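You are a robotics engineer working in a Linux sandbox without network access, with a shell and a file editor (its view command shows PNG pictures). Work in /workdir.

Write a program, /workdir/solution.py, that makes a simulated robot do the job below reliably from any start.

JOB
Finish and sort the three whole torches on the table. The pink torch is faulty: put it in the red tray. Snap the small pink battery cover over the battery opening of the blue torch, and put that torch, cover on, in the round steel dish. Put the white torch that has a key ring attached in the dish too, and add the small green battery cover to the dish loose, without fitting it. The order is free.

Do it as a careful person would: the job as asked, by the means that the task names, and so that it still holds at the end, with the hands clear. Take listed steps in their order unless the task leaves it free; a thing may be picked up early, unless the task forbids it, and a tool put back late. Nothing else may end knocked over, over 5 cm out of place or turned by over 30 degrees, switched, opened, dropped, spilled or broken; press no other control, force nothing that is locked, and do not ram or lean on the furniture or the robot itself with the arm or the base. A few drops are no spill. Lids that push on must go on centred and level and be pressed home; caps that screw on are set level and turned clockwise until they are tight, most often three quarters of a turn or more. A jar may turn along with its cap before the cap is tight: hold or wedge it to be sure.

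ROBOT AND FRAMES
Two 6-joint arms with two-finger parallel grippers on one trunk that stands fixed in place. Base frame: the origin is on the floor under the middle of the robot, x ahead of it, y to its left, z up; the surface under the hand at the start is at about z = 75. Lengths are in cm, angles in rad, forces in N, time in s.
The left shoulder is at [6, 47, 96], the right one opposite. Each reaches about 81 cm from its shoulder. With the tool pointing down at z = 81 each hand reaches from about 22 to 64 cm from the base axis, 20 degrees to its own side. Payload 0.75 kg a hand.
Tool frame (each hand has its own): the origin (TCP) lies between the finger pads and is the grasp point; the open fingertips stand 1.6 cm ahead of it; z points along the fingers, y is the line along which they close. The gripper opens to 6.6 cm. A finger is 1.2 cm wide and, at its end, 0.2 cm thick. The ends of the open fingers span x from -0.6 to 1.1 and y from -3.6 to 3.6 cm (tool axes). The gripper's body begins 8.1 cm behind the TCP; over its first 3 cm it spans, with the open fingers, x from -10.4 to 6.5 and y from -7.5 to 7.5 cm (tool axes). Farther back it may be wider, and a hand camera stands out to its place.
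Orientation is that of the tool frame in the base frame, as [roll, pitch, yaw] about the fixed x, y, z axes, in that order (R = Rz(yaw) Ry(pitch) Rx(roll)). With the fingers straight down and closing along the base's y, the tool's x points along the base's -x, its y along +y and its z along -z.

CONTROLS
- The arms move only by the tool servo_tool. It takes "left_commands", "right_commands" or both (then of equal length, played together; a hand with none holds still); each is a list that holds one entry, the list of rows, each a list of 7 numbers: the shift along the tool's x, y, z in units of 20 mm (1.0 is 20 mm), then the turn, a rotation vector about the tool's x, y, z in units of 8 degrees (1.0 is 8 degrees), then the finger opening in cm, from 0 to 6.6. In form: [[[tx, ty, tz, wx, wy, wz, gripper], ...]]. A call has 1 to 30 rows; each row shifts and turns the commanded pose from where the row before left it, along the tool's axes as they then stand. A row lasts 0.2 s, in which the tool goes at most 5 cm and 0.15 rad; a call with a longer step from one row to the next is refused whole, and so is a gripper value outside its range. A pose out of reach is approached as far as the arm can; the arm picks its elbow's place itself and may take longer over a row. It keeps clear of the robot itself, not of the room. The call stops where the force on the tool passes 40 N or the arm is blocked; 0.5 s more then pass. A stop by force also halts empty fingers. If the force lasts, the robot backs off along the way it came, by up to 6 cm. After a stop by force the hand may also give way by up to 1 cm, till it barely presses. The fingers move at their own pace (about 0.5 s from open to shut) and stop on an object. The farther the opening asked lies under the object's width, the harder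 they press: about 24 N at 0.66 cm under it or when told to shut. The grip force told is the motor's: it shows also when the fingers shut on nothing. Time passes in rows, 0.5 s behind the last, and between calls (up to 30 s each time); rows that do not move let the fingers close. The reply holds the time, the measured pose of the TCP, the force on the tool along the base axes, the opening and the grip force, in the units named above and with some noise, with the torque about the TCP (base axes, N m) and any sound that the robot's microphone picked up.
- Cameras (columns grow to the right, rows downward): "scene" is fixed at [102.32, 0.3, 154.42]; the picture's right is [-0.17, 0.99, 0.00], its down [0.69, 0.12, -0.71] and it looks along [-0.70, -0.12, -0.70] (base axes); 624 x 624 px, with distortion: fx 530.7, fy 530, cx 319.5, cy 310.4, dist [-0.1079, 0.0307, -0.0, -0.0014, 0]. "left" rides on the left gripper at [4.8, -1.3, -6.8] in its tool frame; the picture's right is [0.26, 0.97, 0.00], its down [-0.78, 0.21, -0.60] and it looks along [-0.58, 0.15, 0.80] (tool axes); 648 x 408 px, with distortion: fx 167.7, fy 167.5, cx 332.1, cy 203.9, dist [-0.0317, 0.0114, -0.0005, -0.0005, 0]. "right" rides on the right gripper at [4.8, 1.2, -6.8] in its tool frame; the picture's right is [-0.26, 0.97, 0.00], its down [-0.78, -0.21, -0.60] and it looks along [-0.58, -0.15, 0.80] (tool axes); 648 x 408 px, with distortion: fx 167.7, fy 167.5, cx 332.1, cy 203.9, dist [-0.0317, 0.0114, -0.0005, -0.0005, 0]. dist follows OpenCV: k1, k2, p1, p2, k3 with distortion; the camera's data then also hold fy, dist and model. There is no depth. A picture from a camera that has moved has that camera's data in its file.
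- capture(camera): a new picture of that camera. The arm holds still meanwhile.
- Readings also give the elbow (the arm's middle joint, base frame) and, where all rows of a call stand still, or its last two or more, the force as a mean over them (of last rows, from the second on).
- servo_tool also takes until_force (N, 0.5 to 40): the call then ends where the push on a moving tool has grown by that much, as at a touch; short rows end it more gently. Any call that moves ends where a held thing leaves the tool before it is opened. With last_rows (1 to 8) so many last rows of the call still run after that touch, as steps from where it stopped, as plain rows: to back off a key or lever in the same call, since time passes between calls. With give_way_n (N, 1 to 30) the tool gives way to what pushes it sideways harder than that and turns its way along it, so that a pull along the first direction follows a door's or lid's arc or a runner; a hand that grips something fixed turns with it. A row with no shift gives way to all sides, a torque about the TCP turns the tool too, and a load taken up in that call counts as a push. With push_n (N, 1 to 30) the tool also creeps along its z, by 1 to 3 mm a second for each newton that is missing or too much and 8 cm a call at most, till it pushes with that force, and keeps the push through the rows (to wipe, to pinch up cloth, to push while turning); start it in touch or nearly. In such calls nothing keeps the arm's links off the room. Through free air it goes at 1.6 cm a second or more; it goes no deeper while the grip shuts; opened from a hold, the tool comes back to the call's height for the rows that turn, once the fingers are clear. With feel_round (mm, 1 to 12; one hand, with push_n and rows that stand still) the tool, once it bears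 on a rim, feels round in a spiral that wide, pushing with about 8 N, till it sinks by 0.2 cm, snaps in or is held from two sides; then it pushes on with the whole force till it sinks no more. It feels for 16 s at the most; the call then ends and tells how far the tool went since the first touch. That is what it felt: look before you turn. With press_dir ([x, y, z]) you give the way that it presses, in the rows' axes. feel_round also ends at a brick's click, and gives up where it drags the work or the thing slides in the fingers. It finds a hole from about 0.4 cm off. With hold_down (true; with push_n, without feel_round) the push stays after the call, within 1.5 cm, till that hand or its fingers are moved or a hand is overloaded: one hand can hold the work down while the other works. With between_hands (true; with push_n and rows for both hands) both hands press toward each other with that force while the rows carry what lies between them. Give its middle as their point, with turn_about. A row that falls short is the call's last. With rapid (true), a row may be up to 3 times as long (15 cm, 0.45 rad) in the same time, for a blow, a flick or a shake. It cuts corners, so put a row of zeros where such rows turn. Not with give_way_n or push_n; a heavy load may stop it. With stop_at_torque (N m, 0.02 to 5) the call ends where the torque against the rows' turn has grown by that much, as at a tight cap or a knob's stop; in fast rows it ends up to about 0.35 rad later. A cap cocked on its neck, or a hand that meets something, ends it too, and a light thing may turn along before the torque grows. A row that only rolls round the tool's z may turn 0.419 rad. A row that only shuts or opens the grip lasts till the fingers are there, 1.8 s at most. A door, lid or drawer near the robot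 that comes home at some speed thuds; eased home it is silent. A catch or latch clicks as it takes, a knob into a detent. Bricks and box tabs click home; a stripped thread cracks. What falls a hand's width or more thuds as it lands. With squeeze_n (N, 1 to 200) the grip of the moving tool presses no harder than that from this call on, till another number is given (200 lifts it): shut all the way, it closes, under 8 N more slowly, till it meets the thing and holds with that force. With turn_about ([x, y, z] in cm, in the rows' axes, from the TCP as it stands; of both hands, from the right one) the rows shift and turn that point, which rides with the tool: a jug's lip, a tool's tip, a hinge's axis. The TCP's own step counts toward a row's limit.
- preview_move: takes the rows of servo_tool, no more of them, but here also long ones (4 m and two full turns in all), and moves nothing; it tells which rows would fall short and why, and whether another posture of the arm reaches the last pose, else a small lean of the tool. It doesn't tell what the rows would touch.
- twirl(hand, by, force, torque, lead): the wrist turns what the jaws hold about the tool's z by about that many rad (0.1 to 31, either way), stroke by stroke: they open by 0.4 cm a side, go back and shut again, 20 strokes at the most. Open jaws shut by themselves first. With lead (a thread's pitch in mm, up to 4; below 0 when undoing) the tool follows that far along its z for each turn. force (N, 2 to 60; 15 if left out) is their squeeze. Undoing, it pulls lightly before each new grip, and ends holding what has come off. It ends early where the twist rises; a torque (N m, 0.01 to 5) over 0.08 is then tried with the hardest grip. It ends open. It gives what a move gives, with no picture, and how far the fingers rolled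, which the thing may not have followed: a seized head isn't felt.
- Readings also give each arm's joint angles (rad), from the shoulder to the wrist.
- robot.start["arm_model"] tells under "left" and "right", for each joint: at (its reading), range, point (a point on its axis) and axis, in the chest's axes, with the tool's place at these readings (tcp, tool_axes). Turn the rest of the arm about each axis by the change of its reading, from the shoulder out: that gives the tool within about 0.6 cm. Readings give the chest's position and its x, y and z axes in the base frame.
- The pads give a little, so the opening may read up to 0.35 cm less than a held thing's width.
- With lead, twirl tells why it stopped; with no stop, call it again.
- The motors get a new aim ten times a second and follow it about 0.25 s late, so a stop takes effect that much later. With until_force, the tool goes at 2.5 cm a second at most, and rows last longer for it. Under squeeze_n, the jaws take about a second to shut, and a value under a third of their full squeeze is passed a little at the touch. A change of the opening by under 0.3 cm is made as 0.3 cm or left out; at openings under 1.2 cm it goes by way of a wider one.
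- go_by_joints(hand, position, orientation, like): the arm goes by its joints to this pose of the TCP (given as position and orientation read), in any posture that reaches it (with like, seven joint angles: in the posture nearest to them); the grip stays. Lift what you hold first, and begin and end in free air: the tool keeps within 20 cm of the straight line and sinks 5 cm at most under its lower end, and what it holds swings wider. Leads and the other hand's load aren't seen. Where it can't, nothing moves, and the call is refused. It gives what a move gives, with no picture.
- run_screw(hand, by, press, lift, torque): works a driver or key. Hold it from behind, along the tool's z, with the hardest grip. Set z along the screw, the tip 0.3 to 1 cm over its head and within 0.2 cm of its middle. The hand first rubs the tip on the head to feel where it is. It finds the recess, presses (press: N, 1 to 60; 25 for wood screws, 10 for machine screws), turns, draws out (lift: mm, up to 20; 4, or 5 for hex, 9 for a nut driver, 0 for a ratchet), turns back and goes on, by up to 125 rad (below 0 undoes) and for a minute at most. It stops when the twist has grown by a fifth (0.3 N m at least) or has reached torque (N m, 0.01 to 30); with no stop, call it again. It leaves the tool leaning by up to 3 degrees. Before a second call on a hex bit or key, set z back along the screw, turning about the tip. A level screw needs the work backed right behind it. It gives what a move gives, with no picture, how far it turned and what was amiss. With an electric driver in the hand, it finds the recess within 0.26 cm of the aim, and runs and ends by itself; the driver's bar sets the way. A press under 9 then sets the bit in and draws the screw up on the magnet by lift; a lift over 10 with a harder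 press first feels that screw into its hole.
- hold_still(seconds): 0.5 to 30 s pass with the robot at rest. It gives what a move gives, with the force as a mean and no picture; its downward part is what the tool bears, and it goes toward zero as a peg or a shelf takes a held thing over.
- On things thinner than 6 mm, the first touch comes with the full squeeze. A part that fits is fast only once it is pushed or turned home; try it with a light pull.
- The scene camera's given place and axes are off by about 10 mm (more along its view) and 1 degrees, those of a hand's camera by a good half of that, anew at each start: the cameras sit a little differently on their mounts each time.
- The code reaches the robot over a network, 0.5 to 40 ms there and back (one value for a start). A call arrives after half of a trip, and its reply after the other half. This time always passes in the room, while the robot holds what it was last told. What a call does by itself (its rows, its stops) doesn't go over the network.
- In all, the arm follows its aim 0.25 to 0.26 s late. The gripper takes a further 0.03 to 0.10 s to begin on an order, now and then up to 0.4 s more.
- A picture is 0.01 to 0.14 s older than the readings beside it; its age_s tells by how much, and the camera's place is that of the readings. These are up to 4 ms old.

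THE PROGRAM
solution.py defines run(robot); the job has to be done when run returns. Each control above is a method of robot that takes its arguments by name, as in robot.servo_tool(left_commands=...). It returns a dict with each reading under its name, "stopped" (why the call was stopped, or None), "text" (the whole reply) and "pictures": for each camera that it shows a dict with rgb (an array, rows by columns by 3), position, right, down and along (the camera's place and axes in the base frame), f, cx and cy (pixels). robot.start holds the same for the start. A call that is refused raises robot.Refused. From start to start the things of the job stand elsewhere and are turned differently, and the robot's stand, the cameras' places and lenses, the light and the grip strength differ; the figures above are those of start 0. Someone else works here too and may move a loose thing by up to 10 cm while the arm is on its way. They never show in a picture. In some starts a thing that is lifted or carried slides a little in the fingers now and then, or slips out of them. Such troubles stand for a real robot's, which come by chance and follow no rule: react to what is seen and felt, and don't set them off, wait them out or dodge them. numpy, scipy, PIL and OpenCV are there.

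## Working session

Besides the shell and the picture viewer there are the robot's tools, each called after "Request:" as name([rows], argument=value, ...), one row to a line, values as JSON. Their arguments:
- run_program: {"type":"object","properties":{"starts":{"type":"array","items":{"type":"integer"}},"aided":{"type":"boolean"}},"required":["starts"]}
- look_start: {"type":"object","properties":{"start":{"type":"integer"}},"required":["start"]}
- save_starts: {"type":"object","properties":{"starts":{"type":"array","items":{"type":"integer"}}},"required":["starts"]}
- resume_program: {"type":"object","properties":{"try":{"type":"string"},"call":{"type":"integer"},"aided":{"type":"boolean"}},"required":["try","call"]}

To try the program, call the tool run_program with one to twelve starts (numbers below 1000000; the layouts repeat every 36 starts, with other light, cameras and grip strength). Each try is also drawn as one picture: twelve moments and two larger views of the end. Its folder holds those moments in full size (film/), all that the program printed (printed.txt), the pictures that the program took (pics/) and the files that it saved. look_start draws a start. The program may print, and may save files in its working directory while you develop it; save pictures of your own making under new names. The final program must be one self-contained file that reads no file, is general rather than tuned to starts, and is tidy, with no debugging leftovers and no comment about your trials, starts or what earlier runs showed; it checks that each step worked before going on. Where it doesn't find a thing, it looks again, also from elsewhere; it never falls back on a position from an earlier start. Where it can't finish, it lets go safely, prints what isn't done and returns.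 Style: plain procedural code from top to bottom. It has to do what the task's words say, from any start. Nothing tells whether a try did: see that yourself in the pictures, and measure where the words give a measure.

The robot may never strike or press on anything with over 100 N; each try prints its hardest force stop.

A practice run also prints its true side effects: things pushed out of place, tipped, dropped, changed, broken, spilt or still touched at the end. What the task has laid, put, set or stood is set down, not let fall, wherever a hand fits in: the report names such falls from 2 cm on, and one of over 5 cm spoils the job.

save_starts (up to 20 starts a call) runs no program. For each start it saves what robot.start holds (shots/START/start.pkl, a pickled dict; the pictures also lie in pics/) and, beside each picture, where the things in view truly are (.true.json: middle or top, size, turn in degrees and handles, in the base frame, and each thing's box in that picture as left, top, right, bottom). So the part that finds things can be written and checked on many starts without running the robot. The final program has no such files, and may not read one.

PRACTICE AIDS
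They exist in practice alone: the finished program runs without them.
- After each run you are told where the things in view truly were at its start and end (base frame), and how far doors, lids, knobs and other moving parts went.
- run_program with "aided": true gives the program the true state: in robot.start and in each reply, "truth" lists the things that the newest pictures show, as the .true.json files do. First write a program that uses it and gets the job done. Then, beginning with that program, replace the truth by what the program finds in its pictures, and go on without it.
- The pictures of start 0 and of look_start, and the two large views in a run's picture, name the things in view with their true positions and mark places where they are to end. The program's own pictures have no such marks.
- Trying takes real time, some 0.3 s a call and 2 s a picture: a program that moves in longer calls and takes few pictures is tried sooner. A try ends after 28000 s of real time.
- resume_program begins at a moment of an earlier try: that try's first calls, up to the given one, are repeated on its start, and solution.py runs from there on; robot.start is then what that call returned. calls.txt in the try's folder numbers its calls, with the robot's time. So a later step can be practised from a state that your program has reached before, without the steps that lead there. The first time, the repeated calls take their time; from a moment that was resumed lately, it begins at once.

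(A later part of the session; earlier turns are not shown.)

```bash
cd /workdir && ls && cat dev/hg2.py && cat dev/job.py
```

```text
__pycache__
dev
dev_030
dev_050
dev_051
dev_064
dev_067
dev_070
dev_075
dev_076
dev_078
dev_082
dev_083
dev_085
dev_088
dev_091
dev_092
final.sh
final_093.py
mk.sh
pics
runs
shots
solution.py
start0
tmp
FRESH=1
VAR=[0]
def take_hold(arm, thing, grip):
    tool = thing["pose"] @ grip["tool"]
    if VAR[0]==0: through = settle(arm, raised(tool, 0.4), moves=2) and move(arm, bearing_down(arm, tool))
    else:
        through = settle(arm, raised(tool, 0.4), moves=2); creep(arm, raised(tool, 0.05))
    g=gap(tool_pose(arm), tool); loc=tool[:3,:3].T@g[:3]; f=arm['force']
    set_grip(arm, 0, thing["squeeze"])
    trace("RESULT", VAR[0], arm['side'], str(grip['style']), g[:3], 'lateral', round(loc[1],2), f[2], 'shut', arm["opening"])
    set_grip(arm, grip['opening']); withdraw(arm)
def _run(robot):
    world=restore(robot,'094_start3022/after234'); cover=world['things']['pink cover']
    for k in range(20):
        VAR[0]=k%2; arm=world['arms'][1-(k//2)%2]; st=[OVERTURNING[(k//4)%2]]
        if cover['pose'] is None and not find(world,cover): break
        if not is_hollow_up(cover['pose']):
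            come_close(world,arm,cover,BY_THE_EDGES); withdraw(arm)
            if cover['pose'] is None: continue
            if not is_hollow_up(cover['pose']): trace('dome up'); break
        if easiest_arm(world,cover,[arm],st)[0]>20: st=OVERTURNING
        if easiest_arm(world,cover,[arm],st)[0]>20: trace('skip',k); continue
        pick(world,arm,cover,st); cover['fumbles']=[]; cover['misses']=[]


# ---------------------------------------------------------------- fitting the cover
# The right hand (the holder) keeps the torch standing on the table and watches; the left one (the placer)
# lays the cover on the opening, lets go of it and presses it home with its shut fingertips.

def cover_is_on(world):
    """The cover snaps as it goes home and pops as it comes off."""
    sounds = [word for line in world["sounds"] for word in line.replace(",", " ").split() if word in ("snap", "pop")]
    return sounds[-1:] == ["snap"]


def work_places(world):
    """Poses in which the torch can stand while one hand holds it and the other fetches and presses the cover."""
    placer = world["arms"][0]
    torch, cover = world["things"]["blue torch"], world["things"]["pink cover"]
    holding, placing = make_grip(torch, STANDING, FROM_TAIL[0]), make_grip(cover, cover["pose"], FROM_SQUARE_END[0])
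    holder_points, placer_points = hand_points(holding["opening"]), hand_points(placing["opening"])
    fetching = cKDTree(np.vstack([carry(backed(cover["pose"] @ placing["tool"], back), placer_points)
                                  for back in (0, HOVER)]))

    def working(pose, tree):
        held, pressed = pose @ holding["tool"], frame([-1, 0, -2.5]) @ pose @ SEAT @ placing["tool"]
        body = np.vstack([carry(pose, TORCH["skin"]), carry(held, holder_points)])
        cost = (pose_cost(placer, pressed, placer_points, tree) + 0.5 * crowding(tree, body, 2.0)
                + crowding(fetching, body, 4.0) + abs(heading(pose) - np.pi / 2)
                + 0.2 * max(pose[1, 3] + 5 - cover["pose"][1, 3], 0))
        return cost, [(placer, pose @ SEAT @ placing["tool"])]

    return table_places(world, torch, STANDING, np.radians([60, 75, 90, 105]), working)


def lens_places(world):
    """Poses in which the torch can stand on its lens and be taken by the holder, or at worst be turned from above."""
    torch = world["things"]["blue torch"]
    return (places_to_take(world, torch, ON_LENS, world["arms"][1], FROM_TAIL[0])
            + table_places(world, torch, ON_LENS, ALL_ROUND, lambda pose, tree: (8, [])))


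def take_by_tail(world, holder):
    """Gets the blue torch into the holder's fingers with its opening free. Where the torch lies on its side
    or points the wrong way for that, it is first stood on its lens."""
    torch = world["things"]["blue torch"]
    for _ in range(6):
        if torch["pose"] is None and not find(world, torch):
            return False
        if is_lying(torch["pose"]) or easiest_arm(world, torch, [holder], FROM_TAIL)[0] > 4:
            arm = bring_in_reach(world, torch, world["arms"], UPENDING,
                                 lambda rest: places_to_take(world, torch, rest, holder, FROM_TAIL[0]))
            if arm is not None and pick(world, arm, torch, UPENDING):
                set_down(world, arm, lens_places(world))
        elif pick(world, holder, torch, FROM_TAIL):
            view = measure_load(world, holder)[0]
            trace(" window", darkness(view, blueness(view), holder["load"]["pose"], [-1, 0, 1.53], [0.6, 0, 1.35]))
            if darkness(view, blueness(view), holder["load"]["pose"], [-1, 0, 1.53], [0.6, 0, 1.35]) > 0.18:
                return True
            holder["load"]["pose"] = holder["load"]["pose"] @ UPSIDE_DOWN        # the opening isn't on this side
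            set_down(world, holder, lens_places(world))
    return False


def brace_torch(world, holder):
    """Takes the blue torch by its tail and presses it lightly onto the table at a good place to work."""
    if not (take_by_tail(world, holder)
            and lower_onto(world, holder, place_on_table(world, holder, work_places(world)))):
        return False
    move(holder, raised(tool_pose(holder), -0.4))
    send(holder, [raised(holder["aim"], -0.4)] * 2)
    return measure_load(world, holder)[1] > 0.6 and still_holds(holder)


def cover_on_torch(holder, guess):
    """The cover's pose in the torch's frame as the holder's camera sees it, or None."""
    view = snap_view(holder)
    view["pose"] = inv(holder["load"]["pose"]) @ holder["mount"]
    pose, share = fit_pose(COVER, guess, view, pinkness, [0.4, 0.4, 0.005, 0.002, 0.002, 0.08], (8, 4, 2, 2))
    trace(" cover", round(share, 2), gap(SEAT, guess), gap(SEAT, pose))
    return pose if share > 0.37 else None


def lay_cover(world, holder, placer):
    """Lowers the held cover onto the opening and lets go of it there; returns its pose on the torch, or None."""
    torch = holder["load"]["thing"]["pose"]
    for height in (1.2, 0.6, 0.25, 0.15, 0.15, 0.15):
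        goal = torch @ frame([0, 0, height]) @ SEAT @ inv(placer["load"]["pose"])
        if height > 1:
            settle(placer, goal, 0.1, 2)
            measure_load(world, placer, image=pinkness)
        else:
            creep(placer, goal)
        if not (still_holds(placer) and still_holds(holder)):
            return None
        believed = inv(torch) @ tool_pose(placer) @ placer["load"]["pose"]
        seen = cover_on_torch(holder, believed)
        if seen is None:
            return None
        placer["drift"][:3] += torch[:3, :3] @ (seen[:3, 3] - believed[:3, 3])
        if height < 0.3 and np.linalg.norm(gap(SEAT, seen)[:2]) < 0.1:
            break
    send(placer, [raised(placer["aim"], -0.15), raised(placer["aim"], -0.3)])
    set_grip(placer, placer["opening"] + 0.6)
    placer["load"] = None
    settle(placer, raised(tool_pose(placer), 1.2), 0.5)
    return cover_on_torch(holder, frame([*seen[:2, 3], SEAT[2, 3]]))


def press_cover(world, holder, placer, seen):
    """Presses the loose cover over the torch's crest, with the fingertips a little apart so that it can't roll
    out from under them. Returns its pose on the torch afterwards, or None."""
    torch, facing = holder["load"]["thing"]["pose"], tool_pose(placer)[:3, :3]
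    crest = carry(torch, [SEAT[0, 3] - 0.2, seen[1, 3] / 2, SEAT[2, 3] + COVER_TOP])
    touching = frame(crest - facing @ [-0.5, 0, TIP], facing)
    settle(placer, raised(touching, 0.6))
    set_grip(placer, 0.7)
    creep(placer, raised(touching, 0.15))
    jacobian = forward(placer["chain"], placer["joints"])[1]
    down = jacobian @ (jacobian[2] / [1, 1, 1, 0.3, 0.3, 0.3])        # the step of the aim that pushes straight down
    down /= -down[2]
    lowest = placer["read"][2, 3] - 0.7
    for _ in range(26):
        through = send(placer, [nudged(placer["aim"], down * depth) for depth in (0.2, 0.4)])
        trace(" press", placer["force"][2], gap(touching, tool_pose(placer))[:3], holder["read"][:3, 3])
        if cover_is_on(world) or not through or placer["force"][2] > 26 or placer["read"][2, 3] < lowest:
            break
        if placer["force"][2] > 9:
            lowest = max(lowest, placer["read"][2, 3] - 0.25)
    settle(placer, raised(tool_pose(placer), 1.5), 0.5)
    return cover_on_torch(holder, seen)


def retake_cover(holder, placer, load, seen):
    """Takes the loose cover off the torch in the grip that laid it there; tells whether it is held."""
    tool = holder["load"]["thing"]["pose"] @ seen @ inv(load["pose"])
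    set_grip(placer, load["width"] + 1)
    settle(placer, raised(tool, 0.8))
    creep(placer, tool)
    set_grip(placer, 0, load["thing"]["squeeze"])
    placer["load"] = load
    settle(placer, raised(tool_pose(placer), 1.2), 0.5)
    return still_holds(placer)


def seat_cover(world, holder, placer):
    """Lays the held cover on the torch and presses it, anew while it lies askew or doesn't snap. One that has
    left the fingers early but caught in the opening is pressed as it lies."""
    load = placer["load"]
    for tries_left in (2, 1, 0):
        seen = lay_cover(world, holder, placer)
        if seen is not None and not cover_is_on(world):
            off = np.abs(gap(SEAT, seen) - [0.09, 0, 0, 0, 0, 0])
            if np.all(off[[0, 1, 5]] < [0.25, 0.17, 0.2]) or not tries_left:
                seen = press_cover(world, holder, placer, seen)
        if cover_is_on(world) or seen is None or not tries_left or not retake_cover(holder, placer, load, seen):
            break
    for _ in range(3):
        if cover_is_on(world) or placer["load"] or not still_holds(holder):
            return
        seen = cover_on_torch(holder, raised(SEAT, 0.15))
        if seen is None:
            return
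        press_cover(world, holder, placer, seen)


def turn_over(world, cover):
    """Stands a cover that lies hollow side up on one end, a little past upright, and lets it tip over."""
    arm = bring_in_reach(world, cover, world["arms"], OVERTURNING,
                         lambda rest: places_to_take(world, cover, rest, world["arms"][0], OVERTURNING[0]))
    if arm is not None and pick(world, arm, cover, OVERTURNING):
        if not is_hollow_up(cover["pose"]):
            return put_back(world, arm)
        set_down(world, arm, [place for rest in TIPPING for place in table_places(world, cover, rest, ALL_ROUND)])
        cover["pose"] = None


def ready_cover(world, placer):
    """Sees to it that the pink cover lies dome up where the placer can take it; tells whether it does."""
    cover = world["things"]["pink cover"]
    for _ in range(4):
        arm = bring_in_reach(world, cover, world["arms"], BY_THE_EDGES, lambda rest: table_places(world, cover, rest))
        if arm is None:
            return False
        if come_close(world, arm, cover, BY_THE_EDGES):
            withdraw(arm)
            if not is_hollow_up(cover["pose"]):
                arm = bring_in_reach(world, cover, [placer], FROM_SQUARE_END,
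                                     lambda rest: places_to_take(world, cover, rest, placer, FROM_SQUARE_END[0]))
                return arm is not None
            turn_over(world, cover)
    return False


def fit_cover(world):
    """One try at snapping the pink cover on. If it works, the holder is left with the torch in its fingers."""
    placer, holder = world["arms"]
    torch, cover = world["things"]["blue torch"], world["things"]["pink cover"]
    torch["shape"] = OPEN_TORCH
    if (ready_cover(world, placer) and brace_torch(world, holder)
            and pick(world, placer, cover, FROM_SQUARE_END) and not is_hollow_up(cover["pose"])
            and carry_over(placer, torch["pose"] @ frame([4, 0, 1.8]) @ SEAT @ inv(placer["load"]["pose"]))):
        measure_load(world, placer, image=pinkness)
        save(world, "ahead")  # trace
        seat_cover(world, holder, placer)
        cover["pose"] = None
    put_back(world, placer)
    park(placer)
    if cover_is_on(world):
        torch["shape"] = TORCH
    elif still_holds(holder) and carry_over(holder, frame([0, -15, 0]) @ tool_pose(holder)):
        if cover["pose"] is None:
            accept(cover, sightings(world, scene_view(world), cover), 0.06)
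        set_down(world, holder, lens_places(world))


# ---------------------------------------------------------------- the job

def deliver(world, thing, vessel, aside):
    """One try at bringing a thing into a vessel; tells whether it was let go there."""
    if vessel["pose"] is None and not find(world, vessel):
        return False
    arm = next((arm for arm in world["arms"] if arm["load"]), None)
    if arm is None:
        reaches = [np.linalg.norm(vessel["pose"][:2, 3] - shoulder(arm)) for arm in world["arms"]]
        arms = [arm for arm, reach in zip(world["arms"], reaches) if reach <= max(min(reaches), 65)]
        styles = BY_THE_EDGES if thing["flat"] else BY_THE_HEAD
        arm = bring_in_reach(world, thing, arms, styles, lambda rest: table_places(world, thing, rest))
        if arm is None or not pick(world, arm, thing, styles):
            return False
    return put_in(world, arm, vessel, aside)


def take_stock(world):
    """Frees and parks the hands, and looks anew for each thing whose place has changed in the scene picture."""
    for arm in world["arms"]:
        put_back(world, arm)
        park(arm)
    before, world["view"] = world["view"], scene_view(world)
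    world.setdefault("first view", world["view"])
    for thing in world["things"].values():
        known = thing["pose"] is not None
        fitted = thing["name"] == "pink cover" and cover_is_on(world)
        if fitted or known and not has_changed(before, world["view"], thing):
            continue
        if accept(thing, sightings(world, world["view"], thing)):
            if thing["vessel"] and not is_within(thing, thing["vessel"]):
                thing["vessel"] = None
        elif not (thing["vessel"] or known and "rim share" in thing and stands_there(world["view"], thing)):
            thing["pose"] = None


def sort_thing(world, thing, vessel, aside):
    """One try at a thing. It counts as in its vessel once it shows there, or something new there and it nowhere."""
    needs_cover = thing["name"] == "blue torch"
    if needs_cover and not cover_is_on(world):
        fit_cover(world)
    ready = not needs_cover or cover_is_on(world)
    let_go_there = ready and deliver(world, thing, vessel, aside)
    before, left_at, thing["pose"] = world["view"], thing["pose"], None
    take_stock(world)
    if ready and thing["origin"] is not None and (vessel["pose"] is not None or find(world, vessel)):
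        something_new = has_changed(before, world["view"], vessel)
        if thing["pose"] is None and not (let_go_there and something_new):
            find(world, thing, 0 if something_new else 0.06)
        if thing["pose"] is None and something_new:
            thing["pose"], thing["vessel"] = left_at if let_go_there else vessel["pose"], vessel
        elif is_within(thing, vessel):
            thing["vessel"] = vessel
    trace("SORTED", thing["name"], let_go_there, bool(thing["vessel"]))
    save(world, "after%d" % len(LOG))  # trace


def run(robot):
    """Gives each thing three tries, and comes back twice to whatever is left undone."""
    sounds = []
    world = {"robot": robot, "sounds": sounds, "things": make_things(), "view": None,
             "arms": [make_arm(robot, side, sounds) for side in ("left", "right")]}
    survey(world)
    take_stock(world)
    things = world["things"]
    goals = [(things["pink torch"], things["tray"], 0), (things["green cover"], things["dish"], 0),
             (things["white torch"], things["dish"], 1.8), (things["blue torch"], things["dish"], -2.0)]
    goals = [goal for goal in goals if goal[0]["name"] not in SKIP]  # trace
    for _ in range(3):
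        for thing, vessel, aside in goals:
            for _ in range(3):
                if not thing["vessel"] or thing is things["blue torch"] and not cover_is_on(world):
                    thing["vessel"] = None
                    sort_thing(world, thing, vessel, aside)
    if not cover_is_on(world):
        print("Not done: the pink cover is not on the blue torch.")
    for thing, vessel, _ in goals:
        if not thing["vessel"]:
            print(f"Not done: the {thing['name']} is not in the {vessel['name']}.")
```

```bash
cd /workdir && cat dev/act.py && cat mk.sh final.sh
```

```text
# ---------------------------------------------------------------- finding, taking and setting down

def is_look_alike(world, view, thing, pose, merit):
    """Whether a sighting is rather another thing of the job, something that lay there while the thing was
    known to be elsewhere, or something that has twice been ruled out."""
    for other in world["things"].values():
        if other is not thing and other["pose"] is not None and "flat" in other and "flat" in thing:
            if other["length"] >= thing["length"] and distance(other["pose"], pose) < 2.2:
                return other["colour"] == thing["colour"] or thing["colour"] == "white"
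    if view.get("fixed") and thing["origin"] is not None and distance(thing["origin"], pose) > 4:
        if not has_changed(world["first view"], view, dict(thing, pose=pose)):
            return True
    return sum(distance(place, pose) < 2 and merit < most + 0.08 for most, place in thing["misses"]) >= 2


def sightings(world, view, thing, middle=(46, -5), reach=(29, 49)):
    """The merits and poses of what may be the thing in a picture."""
    found = search(view, thing, middle, reach)
    trace("  sight", thing["name"], *[(round(merit, 2), pose if k == 0 else pose[:2, 3]) for k, (merit, pose) in enumerate(found)])
    return [(merit, pose) for merit, pose in found if not is_look_alike(world, view, thing, pose, merit)]


def accept(thing, found, leeway=0.0):
    """Takes the best of these sightings for the thing and rules out much poorer ones elsewhere, if it is good
    enough; tells whether it is."""
    merit, pose = max(found, key=lambda pair: pair[0], default=(0, None))
    if merit <= thing["merit"] - leeway:
        return False
    thing["pose"] = pose
    thing["misses"] += 2 * [other for other in found if other[0] < merit - 0.08 and distance(other[1], pose) > 2.5]
    return True


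def find(world, thing, leeway=0.06):
    """Looks for a thing till it shows clearly: with the scene camera, then, if both hands are free, with each from
    several places, and last round the vessels. In the end a poorer sighting will do, the more so for a cover that
    a rim may half hide."""
    free = [arm for arm in world["arms"] if not arm["load"]]
    for arm in free:
        park(arm)
    views = [scene_view(world)]
    found = sightings(world, views[0], thing)
    for arm in free if len(free) == 2 else ():
        side = 1 if arm["side"] == "left" else -1
        for x, y, lean in ((30, 26, 0), (46, 22, 0), (48, 20, 0.4), (48, 4, 0.4), (46, 4, 0), (30, 6, 0)):
            if all(merit <= thing["merit"] for merit, _ in found):
                move(arm, hand([x, y * side, 98], -0.5 * side, (lean, 0)))
                views.append(look(world, arm))
                found += sightings(world, views[-1], thing, (x + 5 + 10 * lean, (y - 3) * side), 17)
        park(arm)
    if accept(thing, found, leeway):
        return True
    rims = [other["pose"][:2, 3] for other in world["things"].values()
            if "rim share" in other and other["pose"] is not None]
    if "flat" in thing:
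        found = [pair for view in views for middle in rims for pair in sightings(world, view, thing, middle, 9)]
        if accept(thing, found, 0.16 if thing["flat"] else leeway):
            return True
    thing["pose"], thing["misses"] = None, [miss for miss in thing["misses"] if miss[0] < 1]
    return False


def rule_out(thing):
    """Forgets a thing's pose, and counts that place against later sightings."""
    thing["misses"].append((1, thing["pose"]))
    thing["pose"] = None


def confirm(world, arm, thing):
    """Measures a thing from close above; tells whether it is where it was thought to be."""
    view, found = look(world, arm), False
    if is_on_lens(thing["pose"]):
        pose, merit = refit(view, thing, thing["pose"])
        found = merit > 0.42
    if not found:
        rests = [rest_of(thing, thing["pose"])] if thing["flat"] else thing["rests"]
        merit, pose = identify(view, dict(thing, rests=rests), thing["pose"][:2, 3], 0.5 * thing["length"])
        found = merit > 0.6
    trace("confirm", thing["name"], round(merit, 2), view["located"], pose)
    if found:
        thing["pose"] = pose
    else:
        rule_out(thing)
    return found


def withdraw(arm):
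    """Backs the open fingers away from where they are."""
    now = tool_pose(arm)
    if not move(arm, backed(now, 4), raised(backed(now, 6), 3)):
        move(arm, raised(tool_pose(arm), 8))


def let_go(arm, room=0.9):
    """Opens the fingers by so much and backs them away."""
    set_grip(arm, arm["opening"] + room)
    arm["load"] = None
    withdraw(arm)


def still_holds(arm):
    """Whether the load is still between the fingers; if not, the hand is cleared and the thing counts as lost."""
    load = arm["load"]
    if load and arm["opening"] > 0.55 * load["width"]:
        load["thing"]["pose"] = tool_pose(arm) @ load["pose"]
        return True
    if load:
        trace("lost", load["thing"]["name"], arm["opening"])
        print(f"The {load['thing']['name']} has slipped out of the fingers.")
        load["thing"]["pose"] = None
        let_go(arm, 1.2)
    return False


def make_way(world, arm):
    """Parks the other hand, unless it holds something."""
    for other in world["arms"]:
        if other is not arm and not other["load"]:
            park(other)


def come_close(world, arm, thing, styles):
    """Brings the open fingers to just short of a thing in the best of the styles, looking at it again and again
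    on the way. Returns that grip, or None."""
    make_way(world, arm)
    grip = None
    for glance in range(3):
        begun, grip = grip, best_grip(arm, thing, styles, obstacles(world, thing))[1]
        if grip is None:
            if begun:                               # seen from close by, the thing can't be had that way
                thing["fumbles"].append((arm["side"], begun["style"]))
            else:
                rule_out(thing)
            return None
        arm["grip"], hover = grip["opening"], backed(thing["pose"] @ grip["tool"], HOVER)
        if glance and np.linalg.norm(gap(tool_pose(arm), hover) * [1, 1, 1, 10, 10, 10]) < 2.5:
            break
        if not move(arm, hover):
            return fumble(arm, thing, grip)
        if not confirm(world, arm, thing):
            return None
    trace("pick", arm["side"], thing["name"], str(grip["style"]), round(grip["width"], 2))
    for back, least in ((3.5, 0.4), (0.9 if thing["flat"] else 0.4, 0.2)):
        through = settle(arm, backed(thing["pose"] @ grip["tool"], back), moves=2)
        view = look(world, arm)
        pose, share = refit(view, thing, thing["pose"])
        trace(" near", through, view["located"], round(share, 2), pose)
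        pose = pose if share > 0.45 else thing["pose"]
        if not through or share < least or distance(pose, thing["pose"]) > 0.8:
            return fumble(arm, thing, grip)
        thing["pose"] = pose
    if thing["flat"]:
        rest = HOLLOW_UP if hollowness(view, pose) > 0.12 else DOME_UP
        trace(" hollow", round(hollowness(view, pose), 3))
        if rest is not grip["rest"]:
            thing["pose"] = refit(view, thing, on_table(*pose[:2, 3], heading(pose)) @ rest)[0]
            grip = make_grip(thing, thing["pose"], grip["style"])
            trace(" other side", thing["pose"])
    return grip


def fumble(arm, thing, grip):
    """Gives up a grip that went wrong; the thing has to be looked for anew."""
    thing["pose"] = None
    thing["fumbles"].append((arm["side"], grip["style"]))
    set_grip(arm, grip["opening"])
    withdraw(arm)


def bearing_down(arm, tool):
    """The pose to aim at for the fingertips to bear lightly at a tool pose; the shorter the arm, the stiffer it is."""
    return raised(tool, -0.45 * min(np.linalg.norm(tool[:2, 3] - shoulder(arm)) / 36, 1) ** 2)


def take_hold(arm, thing, grip):
    """Goes the last bit and shuts the fingers, which squares the thing up between them. For a cover the
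    fingertips bear on the table, so as to get below its curve. Tells whether the thing is held."""
    tool = thing["pose"] @ grip["tool"]
    if thing["flat"]:
        through = settle(arm, raised(tool, 0.4), moves=2) and move(arm, bearing_down(arm, tool))
    else:
        through = settle(arm, tool, 0.1)
    trace(" at", gap(tool_pose(arm), tool), arm["force"])
    slip = gap(inv(grip["tool"]), inv(tool_pose(arm)) @ thing["pose"]) * [1, 0, 1, 0, 1, 0]
    if through:
        set_grip(arm, 0, thing["squeeze"])
    for _ in range(6):
        if through and thing["flat"] and arm["opening"] > grip["width"] + 0.1:      # held back by the table's friction
            trace(" held back", arm["opening"], arm["force"])
            send(arm, [raised(arm["aim"], 0.2)] * 6)
    trace(" shut", arm["opening"], round(grip["width"], 2), slip)
    if not through or abs(arm["opening"] + 0.15 - grip["width"]) > 0.15 + 0.25 * grip["width"]:
        fumble(arm, thing, grip)
        return False
    arm["load"] = dict(grip, thing=thing, pose=nudged(inv(grip["tool"]), slip), source=thing["pose"])
    thing["fumbles"], thing["origin"] = [], thing["pose"] if thing["origin"] is None else thing["origin"]
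    return True


def pick(world, arm, thing, styles):
    """Takes a thing in the best of these styles; tells whether it is held."""
    grip = come_close(world, arm, thing, styles)
    return grip is not None and take_hold(arm, thing, grip)


def measure_load(world, arm, image=None):
    """Looks, and finds how the load has slid, pivoted and rolled between the pads.
    Returns the picture, posed in the tool's frame, and the share of the load's outline found in it."""
    load, view = arm["load"], dict(look(world, arm), pose=arm["mount"])
    axis = load["pose"][:3, 0] * [1, 0, 1] / np.linalg.norm(load["pose"][::2, 0])
    jaws = frame(load["pose"][:3, 3], np.column_stack([axis, [0, 1, 0], np.cross(axis, [0, 1, 0])]))
    shape, flat = load["thing"]["shape"], load["thing"]["flat"]
    roll = 0.15 if shape is OPEN_TORCH and load["rest"] is STANDING else 0.002
    pose, share = fit_pose(shape, inv(jaws) @ load["pose"], dict(view, pose=inv(jaws) @ arm["mount"]),
                           image or load["thing"]["image"],
                           [0.4, 0.03, 0.05 if flat else 0.25, roll, 0.02 if flat else 0.15, 0.004], (10, 5, 3, 2, 2))
    trace(" load", view["located"], round(share, 2), gap(np.eye(4), load["tool"] @ jaws @ pose))
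    if share > 0.45:
        load["pose"] = jaws @ pose
    return view, share


def carry_over(arm, goal):
    """Lifts the load and carries it to above a tool pose; tells whether it got there in the fingers."""
    level = TABLE + arm["load"]["thing"]["carry"]
    lifted = [raised(pose, max(level - lowest_point(arm["load"], pose), 0)) for pose in (tool_pose(arm), goal)]
    through = move(arm, *lifted)
    return still_holds(arm) and through


def lower_onto(world, arm, pose):
    """Carries the load to a pose on the table and keeps hold of it; tells whether it got there."""
    if pose is None or not carry_over(arm, pose @ inv(arm["load"]["pose"])):
        return False
    for height in (1.0, 0.05):
        measure_load(world, arm)
        settle(arm, raised(pose @ inv(arm["load"]["pose"]), height), 0.1)
        if not still_holds(arm):
            return False
    return True


def set_down(world, arm, places):
    """Sets the load down at the best of some places, or else right below; tells whether that went as planned."""
    load = arm["load"]
    pose = place_on_table(world, arm, places)
    trace("set down", load["thing"]["name"], pose)
    planned = lower_onto(world, arm, pose)
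    if arm["load"]:
        if not planned:
            move(arm, raised(tool_pose(arm), TABLE + 0.3 - lowest_point(load, tool_pose(arm))))
            load["thing"]["pose"] = None
        move(arm, raised(tool_pose(arm), -0.2))
        relax(arm)
        let_go(arm, 2.2)
    if planned and load["rest"] is STANDING and not is_on_lens(pose):
        load["thing"]["pose"] = None                # a torch doesn't keep its balance on its narrow side
    load["thing"]["misses"] = []
    return planned


def put_back(world, arm):
    """Frees a hand, if possible where it took its load."""
    if still_holds(arm):
        load = arm["load"]
        set_down(world, arm, [(-5, [], load["source"])] + table_places(world, load["thing"], load["rest"]))


def easiest_arm(world, thing, arms, styles):
    """The cost of taking a thing where it is, and the arm that does it best."""
    tree = obstacles(world, thing)
    return min(((best_grip(arm, thing, styles, tree)[0], arm) for arm in arms), key=lambda pair: pair[0])


def draw_clear(world, cover):
    """Draws a cover away from a wall that leaves no room for a finger, or from the robot's body, with the
    fingertips pressed on its back. Tells whether that was the trouble."""
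    tree, middle = obstacles(world, cover), cover["pose"][:3, 3]
    walls = [(tree.data[tree.query(middle + [0, 0, 2])[1], :2], 5), ([TRUNK_EDGE[0], middle[1]], 10.5),
             *((shoulder(arm), COLUMN + 12) for arm in world["arms"])]
    length, away = max(((room - np.linalg.norm(middle[:2] - wall), np.r_[middle[:2] - wall, 0])
                        for wall, room in walls), key=lambda pair: pair[0])
    away, points, options = away / np.linalg.norm(away), hand_points(0.7), []
    for arm, swing, lean in product(world["arms"], (0, np.pi), (0, 0.3, 0.6)):
        tip = middle + (-0.5 if lean else 0.2) * away + [0, 0, COVER_TOP]          # leaning tips bear on one edge
        tool = backed(hand(tip, np.arctan2(away[1], away[0]) + swing, -lean * away[:2]), TIP)
        cost, needs = approach(arm, tool, points, tree)
        options.append((cost + pose_cost(arm, frame(length * away) @ tool, points, tree) + 10 * lean, needs))
    best = cheapest(options)
    if length < 1.5 or best is None:
        return False
    arm, tool = best[1][0]
    trace("draw", arm["side"], round(best[0], 1), round(length, 1), tool, away)
    make_way(world, arm)
    arm["grip"], cover["pose"] = 0.7, None
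    for back in (HOVER, 3.5, 0.8):
        if not settle(arm, backed(tool, back), moves=2):
            break
        look(world, arm)
    else:
        move(arm, tool, bearing_down(arm, tool), bearing_down(arm, frame(length * away) @ tool), step=0.5)
        trace(" drawn", gap(tool, tool_pose(arm)), arm["force"])
    withdraw(arm)
    return True


def bring_in_reach(world, thing, arms, styles, places):
    """Sees to it that one of these arms can take a thing in one of these styles: where that is awkward, it is
    first moved to the best of places(its way of resting). Returns that arm, or None."""
    any_style = BY_THE_EDGES if thing["flat"] else BY_THE_HEAD
    for moved in range(4):
        if thing["pose"] is None and not find(world, thing):
            return None
        cost, arm = easiest_arm(world, thing, arms, styles)
        helping_cost, helper = easiest_arm(world, thing, world["arms"], any_style)
        trace("reach", thing["name"], round(cost, 1), round(helping_cost, 1))
        if thing["flat"] and helping_cost > 4 and moved < 2 and draw_clear(world, thing):
            continue
        if cost < min(helping_cost + 4 * (moved + 1), OUT_OF_REACH):
            return arm
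        if not (pick(world, helper, thing, any_style) and set_down(world, helper, places(helper["load"]["rest"]))):
            return None
    return None


def put_in(world, arm, vessel, aside):
    """Sets the load down in a vessel, which is looked at again just before; tells whether it was let go there.
    A vessel in doubt is looked for anew, and trusted if it is found at the same place."""
    for _ in range(4):
        if vessel["pose"] is None and not find(world, vessel):
            return False
        goal = place_in_vessel(world, arm, vessel, aside)
        trace("put in", arm["load"]["thing"]["name"], goal)
        if goal is None or not carry_over(arm, goal):
            return False
        if (stands_there(look(world, arm), vessel) or stands_there(scene_view(world), vessel)
                or vessel["doubted"] is not None and distance(vessel["doubted"], vessel["pose"]) < 0.7):
            vessel["doubted"] = None
            break
        vessel["doubted"], vessel["pose"] = vessel["pose"], None
        if not carry_over(arm, frame([*(MIDDLE - goal[:2, 3]), 0]) @ goal):
            return False
    else:
        return False
    move(arm, raised(goal, 3.8), raised(goal, 2.7))
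    look(world, arm)
    lag = 0
    for height in (2.7, 2.1, 1.5, 1.0, 0.5, 0):
        move(arm, raised(goal, height))
        trace(" down", height, gap(tool_pose(arm), raised(goal, height)), arm["force"], arm["opening"])
        last_lag, lag = lag, tool_pose(arm)[2, 3] - goal[2, 3] - height
        if 0.2 < last_lag < lag - 0.25:             # the load has landed on something
            break
    if lag > 0.3:
        relax(arm)
    if not still_holds(arm):
        return False
    let_go(arm)
    return True
#!/bin/bash
cd /workdir/dev; cat geo.py kin.py arm.py reg.py fing.py shape.py models.py col.py find.py see.py plan.py act.py job.py spy.py ${1:+$1.py} > ../solution.py; cd ..; python -m py_compile solution.py
#!/bin/bash
cd /workdir/dev; cat geo.py kin.py arm.py reg.py fing.py shape.py models.py col.py find.py see.py plan.py act.py job.py | grep -v -E '^\s*trace\(|# trace$' > ${1:-../solution.py}; cd ..; python -m py_compile ${1:-solution.py}
```

```bash
cd /workdir && ./mk.sh hg2 && cat dev/spy.py && ls runs | tail -5
```

```text
# ---- development only
import pickle, time, os, traceback
np.set_printoptions(suppress=True,linewidth=220,precision=2)
LOG=[]; OUT=open('trace.txt','w'); QUIET=[0]
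def fmt(a):
    if isinstance(a,tuple): return ' '.join(map(fmt,a))
    if isinstance(a,np.ndarray) and a.shape==(4,4): return '<%s %s>'%(a[:3,3],np.degrees(Rotation.from_matrix(a[:3,:3]).as_euler('xyz')).round(0))
    if isinstance(a,np.ndarray) and a.shape==(6,): return str(np.r_[a[:3],np.degrees(a[3:]).round(1)])
    return str(a)
def trace(*a): print(len(LOG)-1,*map(fmt,a),file=OUT,flush=True)
def log(tag,r,**extra):
    d={k:v for k,v in r.items() if k not in('pictures',)}
    d['pictures']={c:{k:(cv2.imencode('.png',v)[1] if k=='rgb' else v) for k,v in p.items()} for c,p in r.get('pictures',{}).items()}
    d['tag']=tag; d.update(extra); LOG.append(d)
def unlog(d):
    r={k:v for k,v in d.items() if k not in('tag','args')}
    r['pictures']={c:{k:(cv2.imdecode(v,cv2.IMREAD_COLOR) if k=='rgb' else v) for k,v in p.items()} for c,p in d['pictures'].items()}
    return r
class Spy:
    def __init__(s,robot):
        s.robot=robot; s.start=robot.start; s.Refused=robot.Refused; s.old=[]
        if robot.start['clock']>0.5 and 'FRESH' not in globals():
            d,n=open('/workdir/dev/replay.txt').read().split(); s.old=pickle.load(open(f'/workdir/runs/{d}/log.pkl','rb'))[:int(n)+1]; s.start=unlog(s.old[0])
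        log('start',s.start)
    def __getattr__(s,name):
        def f(**k):
            if len(LOG)<len(s.old):
                d=s.old[len(LOG)]; r=unlog(d)
                if d['tag']!=name or repr(d['args'])!=repr(k): trace('MISMATCH',name,d['tag'])
                if d['tag']!=name: raise RuntimeError('replay')
            else: r=getattr(s.robot,name)(**k)
            log(name,r,args=k)
            ex=[l for l in r['text'].split('\n') if not l.startswith(('left_','right_','chest','clock','left joints','right joints','taken','stops so far'))]
            if ex: trace('!!',' | '.join(ex)[:200])
            if r.get('truth') and name=='capture' and k['camera']!='scene':
                p=np.array(r['pictures'][k['camera']]['position'][:2])
                t=[(t['name'][:3],*t['centre'],t['yaw'],t['tilt']) for t in r['truth'] if t['name'] in('covered torch','torch','battery cover') and np.linalg.norm(p-t['centre'][:2])<11]
                if t: trace('      T',t)
            return r
        return f
VIEWS={}; WORLD=[]
_look,_survey,_run=look,survey,run
def look(world,arm):
    v=_look(world,arm); VIEWS[len(LOG)-1]=dict(pose=v['pose'],mount=arm['mount'],located=v['located'],load=arm['load'] and arm['load']['pose']); return v
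def survey(world):
    _survey(world); WORLD.append(world); trace('map',len(world['map']))
def run(robot):
    t=time.time()
    try: _run(Spy(robot))
    except Done:
        try: after(WORLD[0])
        except Exception: traceback.print_exc(); traceback.print_exc(file=OUT)
    except Exception: traceback.print_exc(); traceback.print_exc(file=OUT)
    trace('real time',round(time.time()-t))
    pickle.dump(LOG,open('log.pkl','wb'))
    pickle.dump(dict(views=VIEWS,map=[{k:w[k] for k in('rgb','lens','dist','pose','given')} for w in WORLD[0]['map']] if WORLD else None),open('views.pkl','wb'))
class Done(Exception): pass
def save(world,name):
    rb=world['robot']; world['robot']=None
    for a in world['arms']: a['robot']=None
    w=dict(world,**{v:{k:world[v][k] for k in('rgb','lens','dist','pose','given','fixed')} for v in('view','first view')},things={k:dict({f:t[f] for f in('pose','misses','origin','fumbles') if f in t},vessel=t['vessel'] and t['vessel']['name']) for k,t in world['things'].items()},arms=[dict(a,load=a['load'] and dict(a['load'],thing=a['load']['thing']['name'])) for a in world['arms']],map=[{k:w[k] for k in('rgb','lens','dist','pose','given')} for w in world['map']])
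    pickle.dump(w,open(name+'.pkl','wb')); world['robot']=rb
    for a in world['arms']: a['robot']=rb
    trace('STATE',name) if not name.startswith('after') else None
def restore(robot,path):
    w=pickle.load(open('/workdir/runs/'+path+'.pkl','rb')); w['robot']=robot; T=make_things()
    for k,t in T.items(): t.update(w['things'][k])
    w['things']=T
    for t in T.values(): t['vessel']=t['vessel'] and T[t['vessel']]
    for a in w['arms']:
        a['robot']=robot
        if a['load']: a['load']['thing']=T[a['load']['thing']]
    WORLD.append(w); return w
SKIP=()
def after(world): pass
import warnings; warnings.filterwarnings("ignore",message="Gimbal")
094_start3019
094_start3020
094_start3021
094_start3022
094_start3023
```

Request:
resume_program(try="094_start3022", call=233)

```text
start 3022: the program ran to its end; ended at 921 s after 226 calls; force stops 0; side effects: none; picture: runs/095_start3022/film.png
truly, at the start (base frame, cm): torch middle [50.2, -2.5, 76.5], turned -87.0 degrees; red reject tray middle [27.2, 15.0, 76.7], turned 179.0 degrees; covered torch middle [29.7, -5.3, 76.5], turned 18.0 degrees; steel parts dish middle [52.4, -18.2, 76.7], turned -110.0 degrees; battery cover middle [35.1, -14.3, 75.2], turned 51.0 degrees; torch middle [69.9, -27.9, 76.2], turned -69.0 degrees; battery cover middle [40.0, 5.0, 75.2], turned 90.0 degrees
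truly, at the end (base frame, cm): torch middle [28.7, 16.8, 76.6], turned 126.0 degrees; red reject tray middle [27.2, 15.0, 76.7], turned 179.0 degrees; covered torch middle [31.7, -2.2, 78.2], turned -68.0 degrees; steel parts dish middle [52.4, -18.2, 76.7], turned -110.0 degrees; battery cover middle [52.4, -18.2, 75.6], turned 33.0 degrees; torch middle [51.9, -16.6, 76.6], turned 34.0 degrees; battery cover middle [41.4, 2.7, 75.2], turned 62.0 degrees; mating upper half middle [62.0, 8.8, 75.7], turned 41.0 degrees; lower shell middle [63.5, 4.9, 75.7], turned 71.0 degrees; light module middle [63.4, -1.1, 75.7], turned -131.0 degrees; light module middle [63.1, -7.0, 75.5], turned -96.0 degrees; mating upper half middle [68.0, 4.3, 75.7], turned -166.0 degrees; light module middle [66.6, -2.7, 75.7], turned -106.0 degrees; mating upper half middle [69.1, 1.3, 75.9], turned 112.0 degrees; mating upper half middle [69.9, 8.5, 75.5], turned 161.0 degrees; light module middle [67.3, -5.5, 75.7], turned 59.0 degrees
truly, parts that move: press lever turns from 0 (shut) to 100 (open) degrees: -0 at the start, -0 to -0 on the way, -0 at the end; press ram slides from 0 (shut) to 52 (open) mm: -0 at the start, -0 to -0 on the way, -0 at the end; screwdriver direction slider slides from 0 (shut) to 7 (open) mm: 0 at the start, 0 to 0 on the way, 0 at the end; tuck box lid turns from 0 (shut) to 150 (open) degrees: -0 at the start, -0 to -0 on the way, -0 at the end; module switch slides from 0 (shut) to 0 (open) mm: -0 at the start, -0 to -0 on the way, -0 at the end
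```

```bash
cd /workdir && grep -E "RESULT|skip|dome up|Trace|Error" runs/095_start3022/trace.txt
```

```text
22 RESULT 0 right (180, -40, 0, 0.6) [-0.2  -0.25 -0.29] lateral -0.08 5.3 shut 0.46
40 RESULT 0 left (180, -40, 0, 0.6) [-0.11  0.03 -0.01] lateral 0.11 4.9 shut 1.08
64 RESULT 1 left (180, -40, 0, 0.6) [ 0.01  0.05 -0.01] lateral 0.01 3.0 shut 1.13
66 skip 4
66 skip 5
77 RESULT 0 left (180, -40, 0, 0.6) [-0.02  0.09  0.01] lateral 0.05 1.4 shut 1.08
101 RESULT 1 left (180, -40, 0, 0.6) [ 0.01  0.03 -0.02] lateral 0.01 5.8 shut 1.08
108 skip 9
123 RESULT 0 left (180, -40, 0, 0.6) [-0.11  0.09 -0.01] lateral 0.14 6.1 shut 1.13
142 RESULT 1 left (180, -40, 0, 0.6) [-0.02  0.02 -0.16] lateral 0.02 0.3 shut 1.1
159 RESULT 0 right (0, 40, 0, -0.6) [-0.09 -0.19 -0.21] lateral -0.02 5.4 shut 0.39
189 RESULT 1 left (180, -40, 0, 0.6) [0.04 0.   0.  ] lateral -0.03 4.4 shut 1.08
191 skip 16
191 skip 17
203 RESULT 0 left (180, -40, 0, 0.6) [-0.27  0.26 -0.02] lateral 0.37 3.7 shut 1.1
224 RESULT 1 left (180, -40, 0, 0.6) [-0.04 -0.02 -0.08] lateral 0.02 3.8 shut 1.1
```

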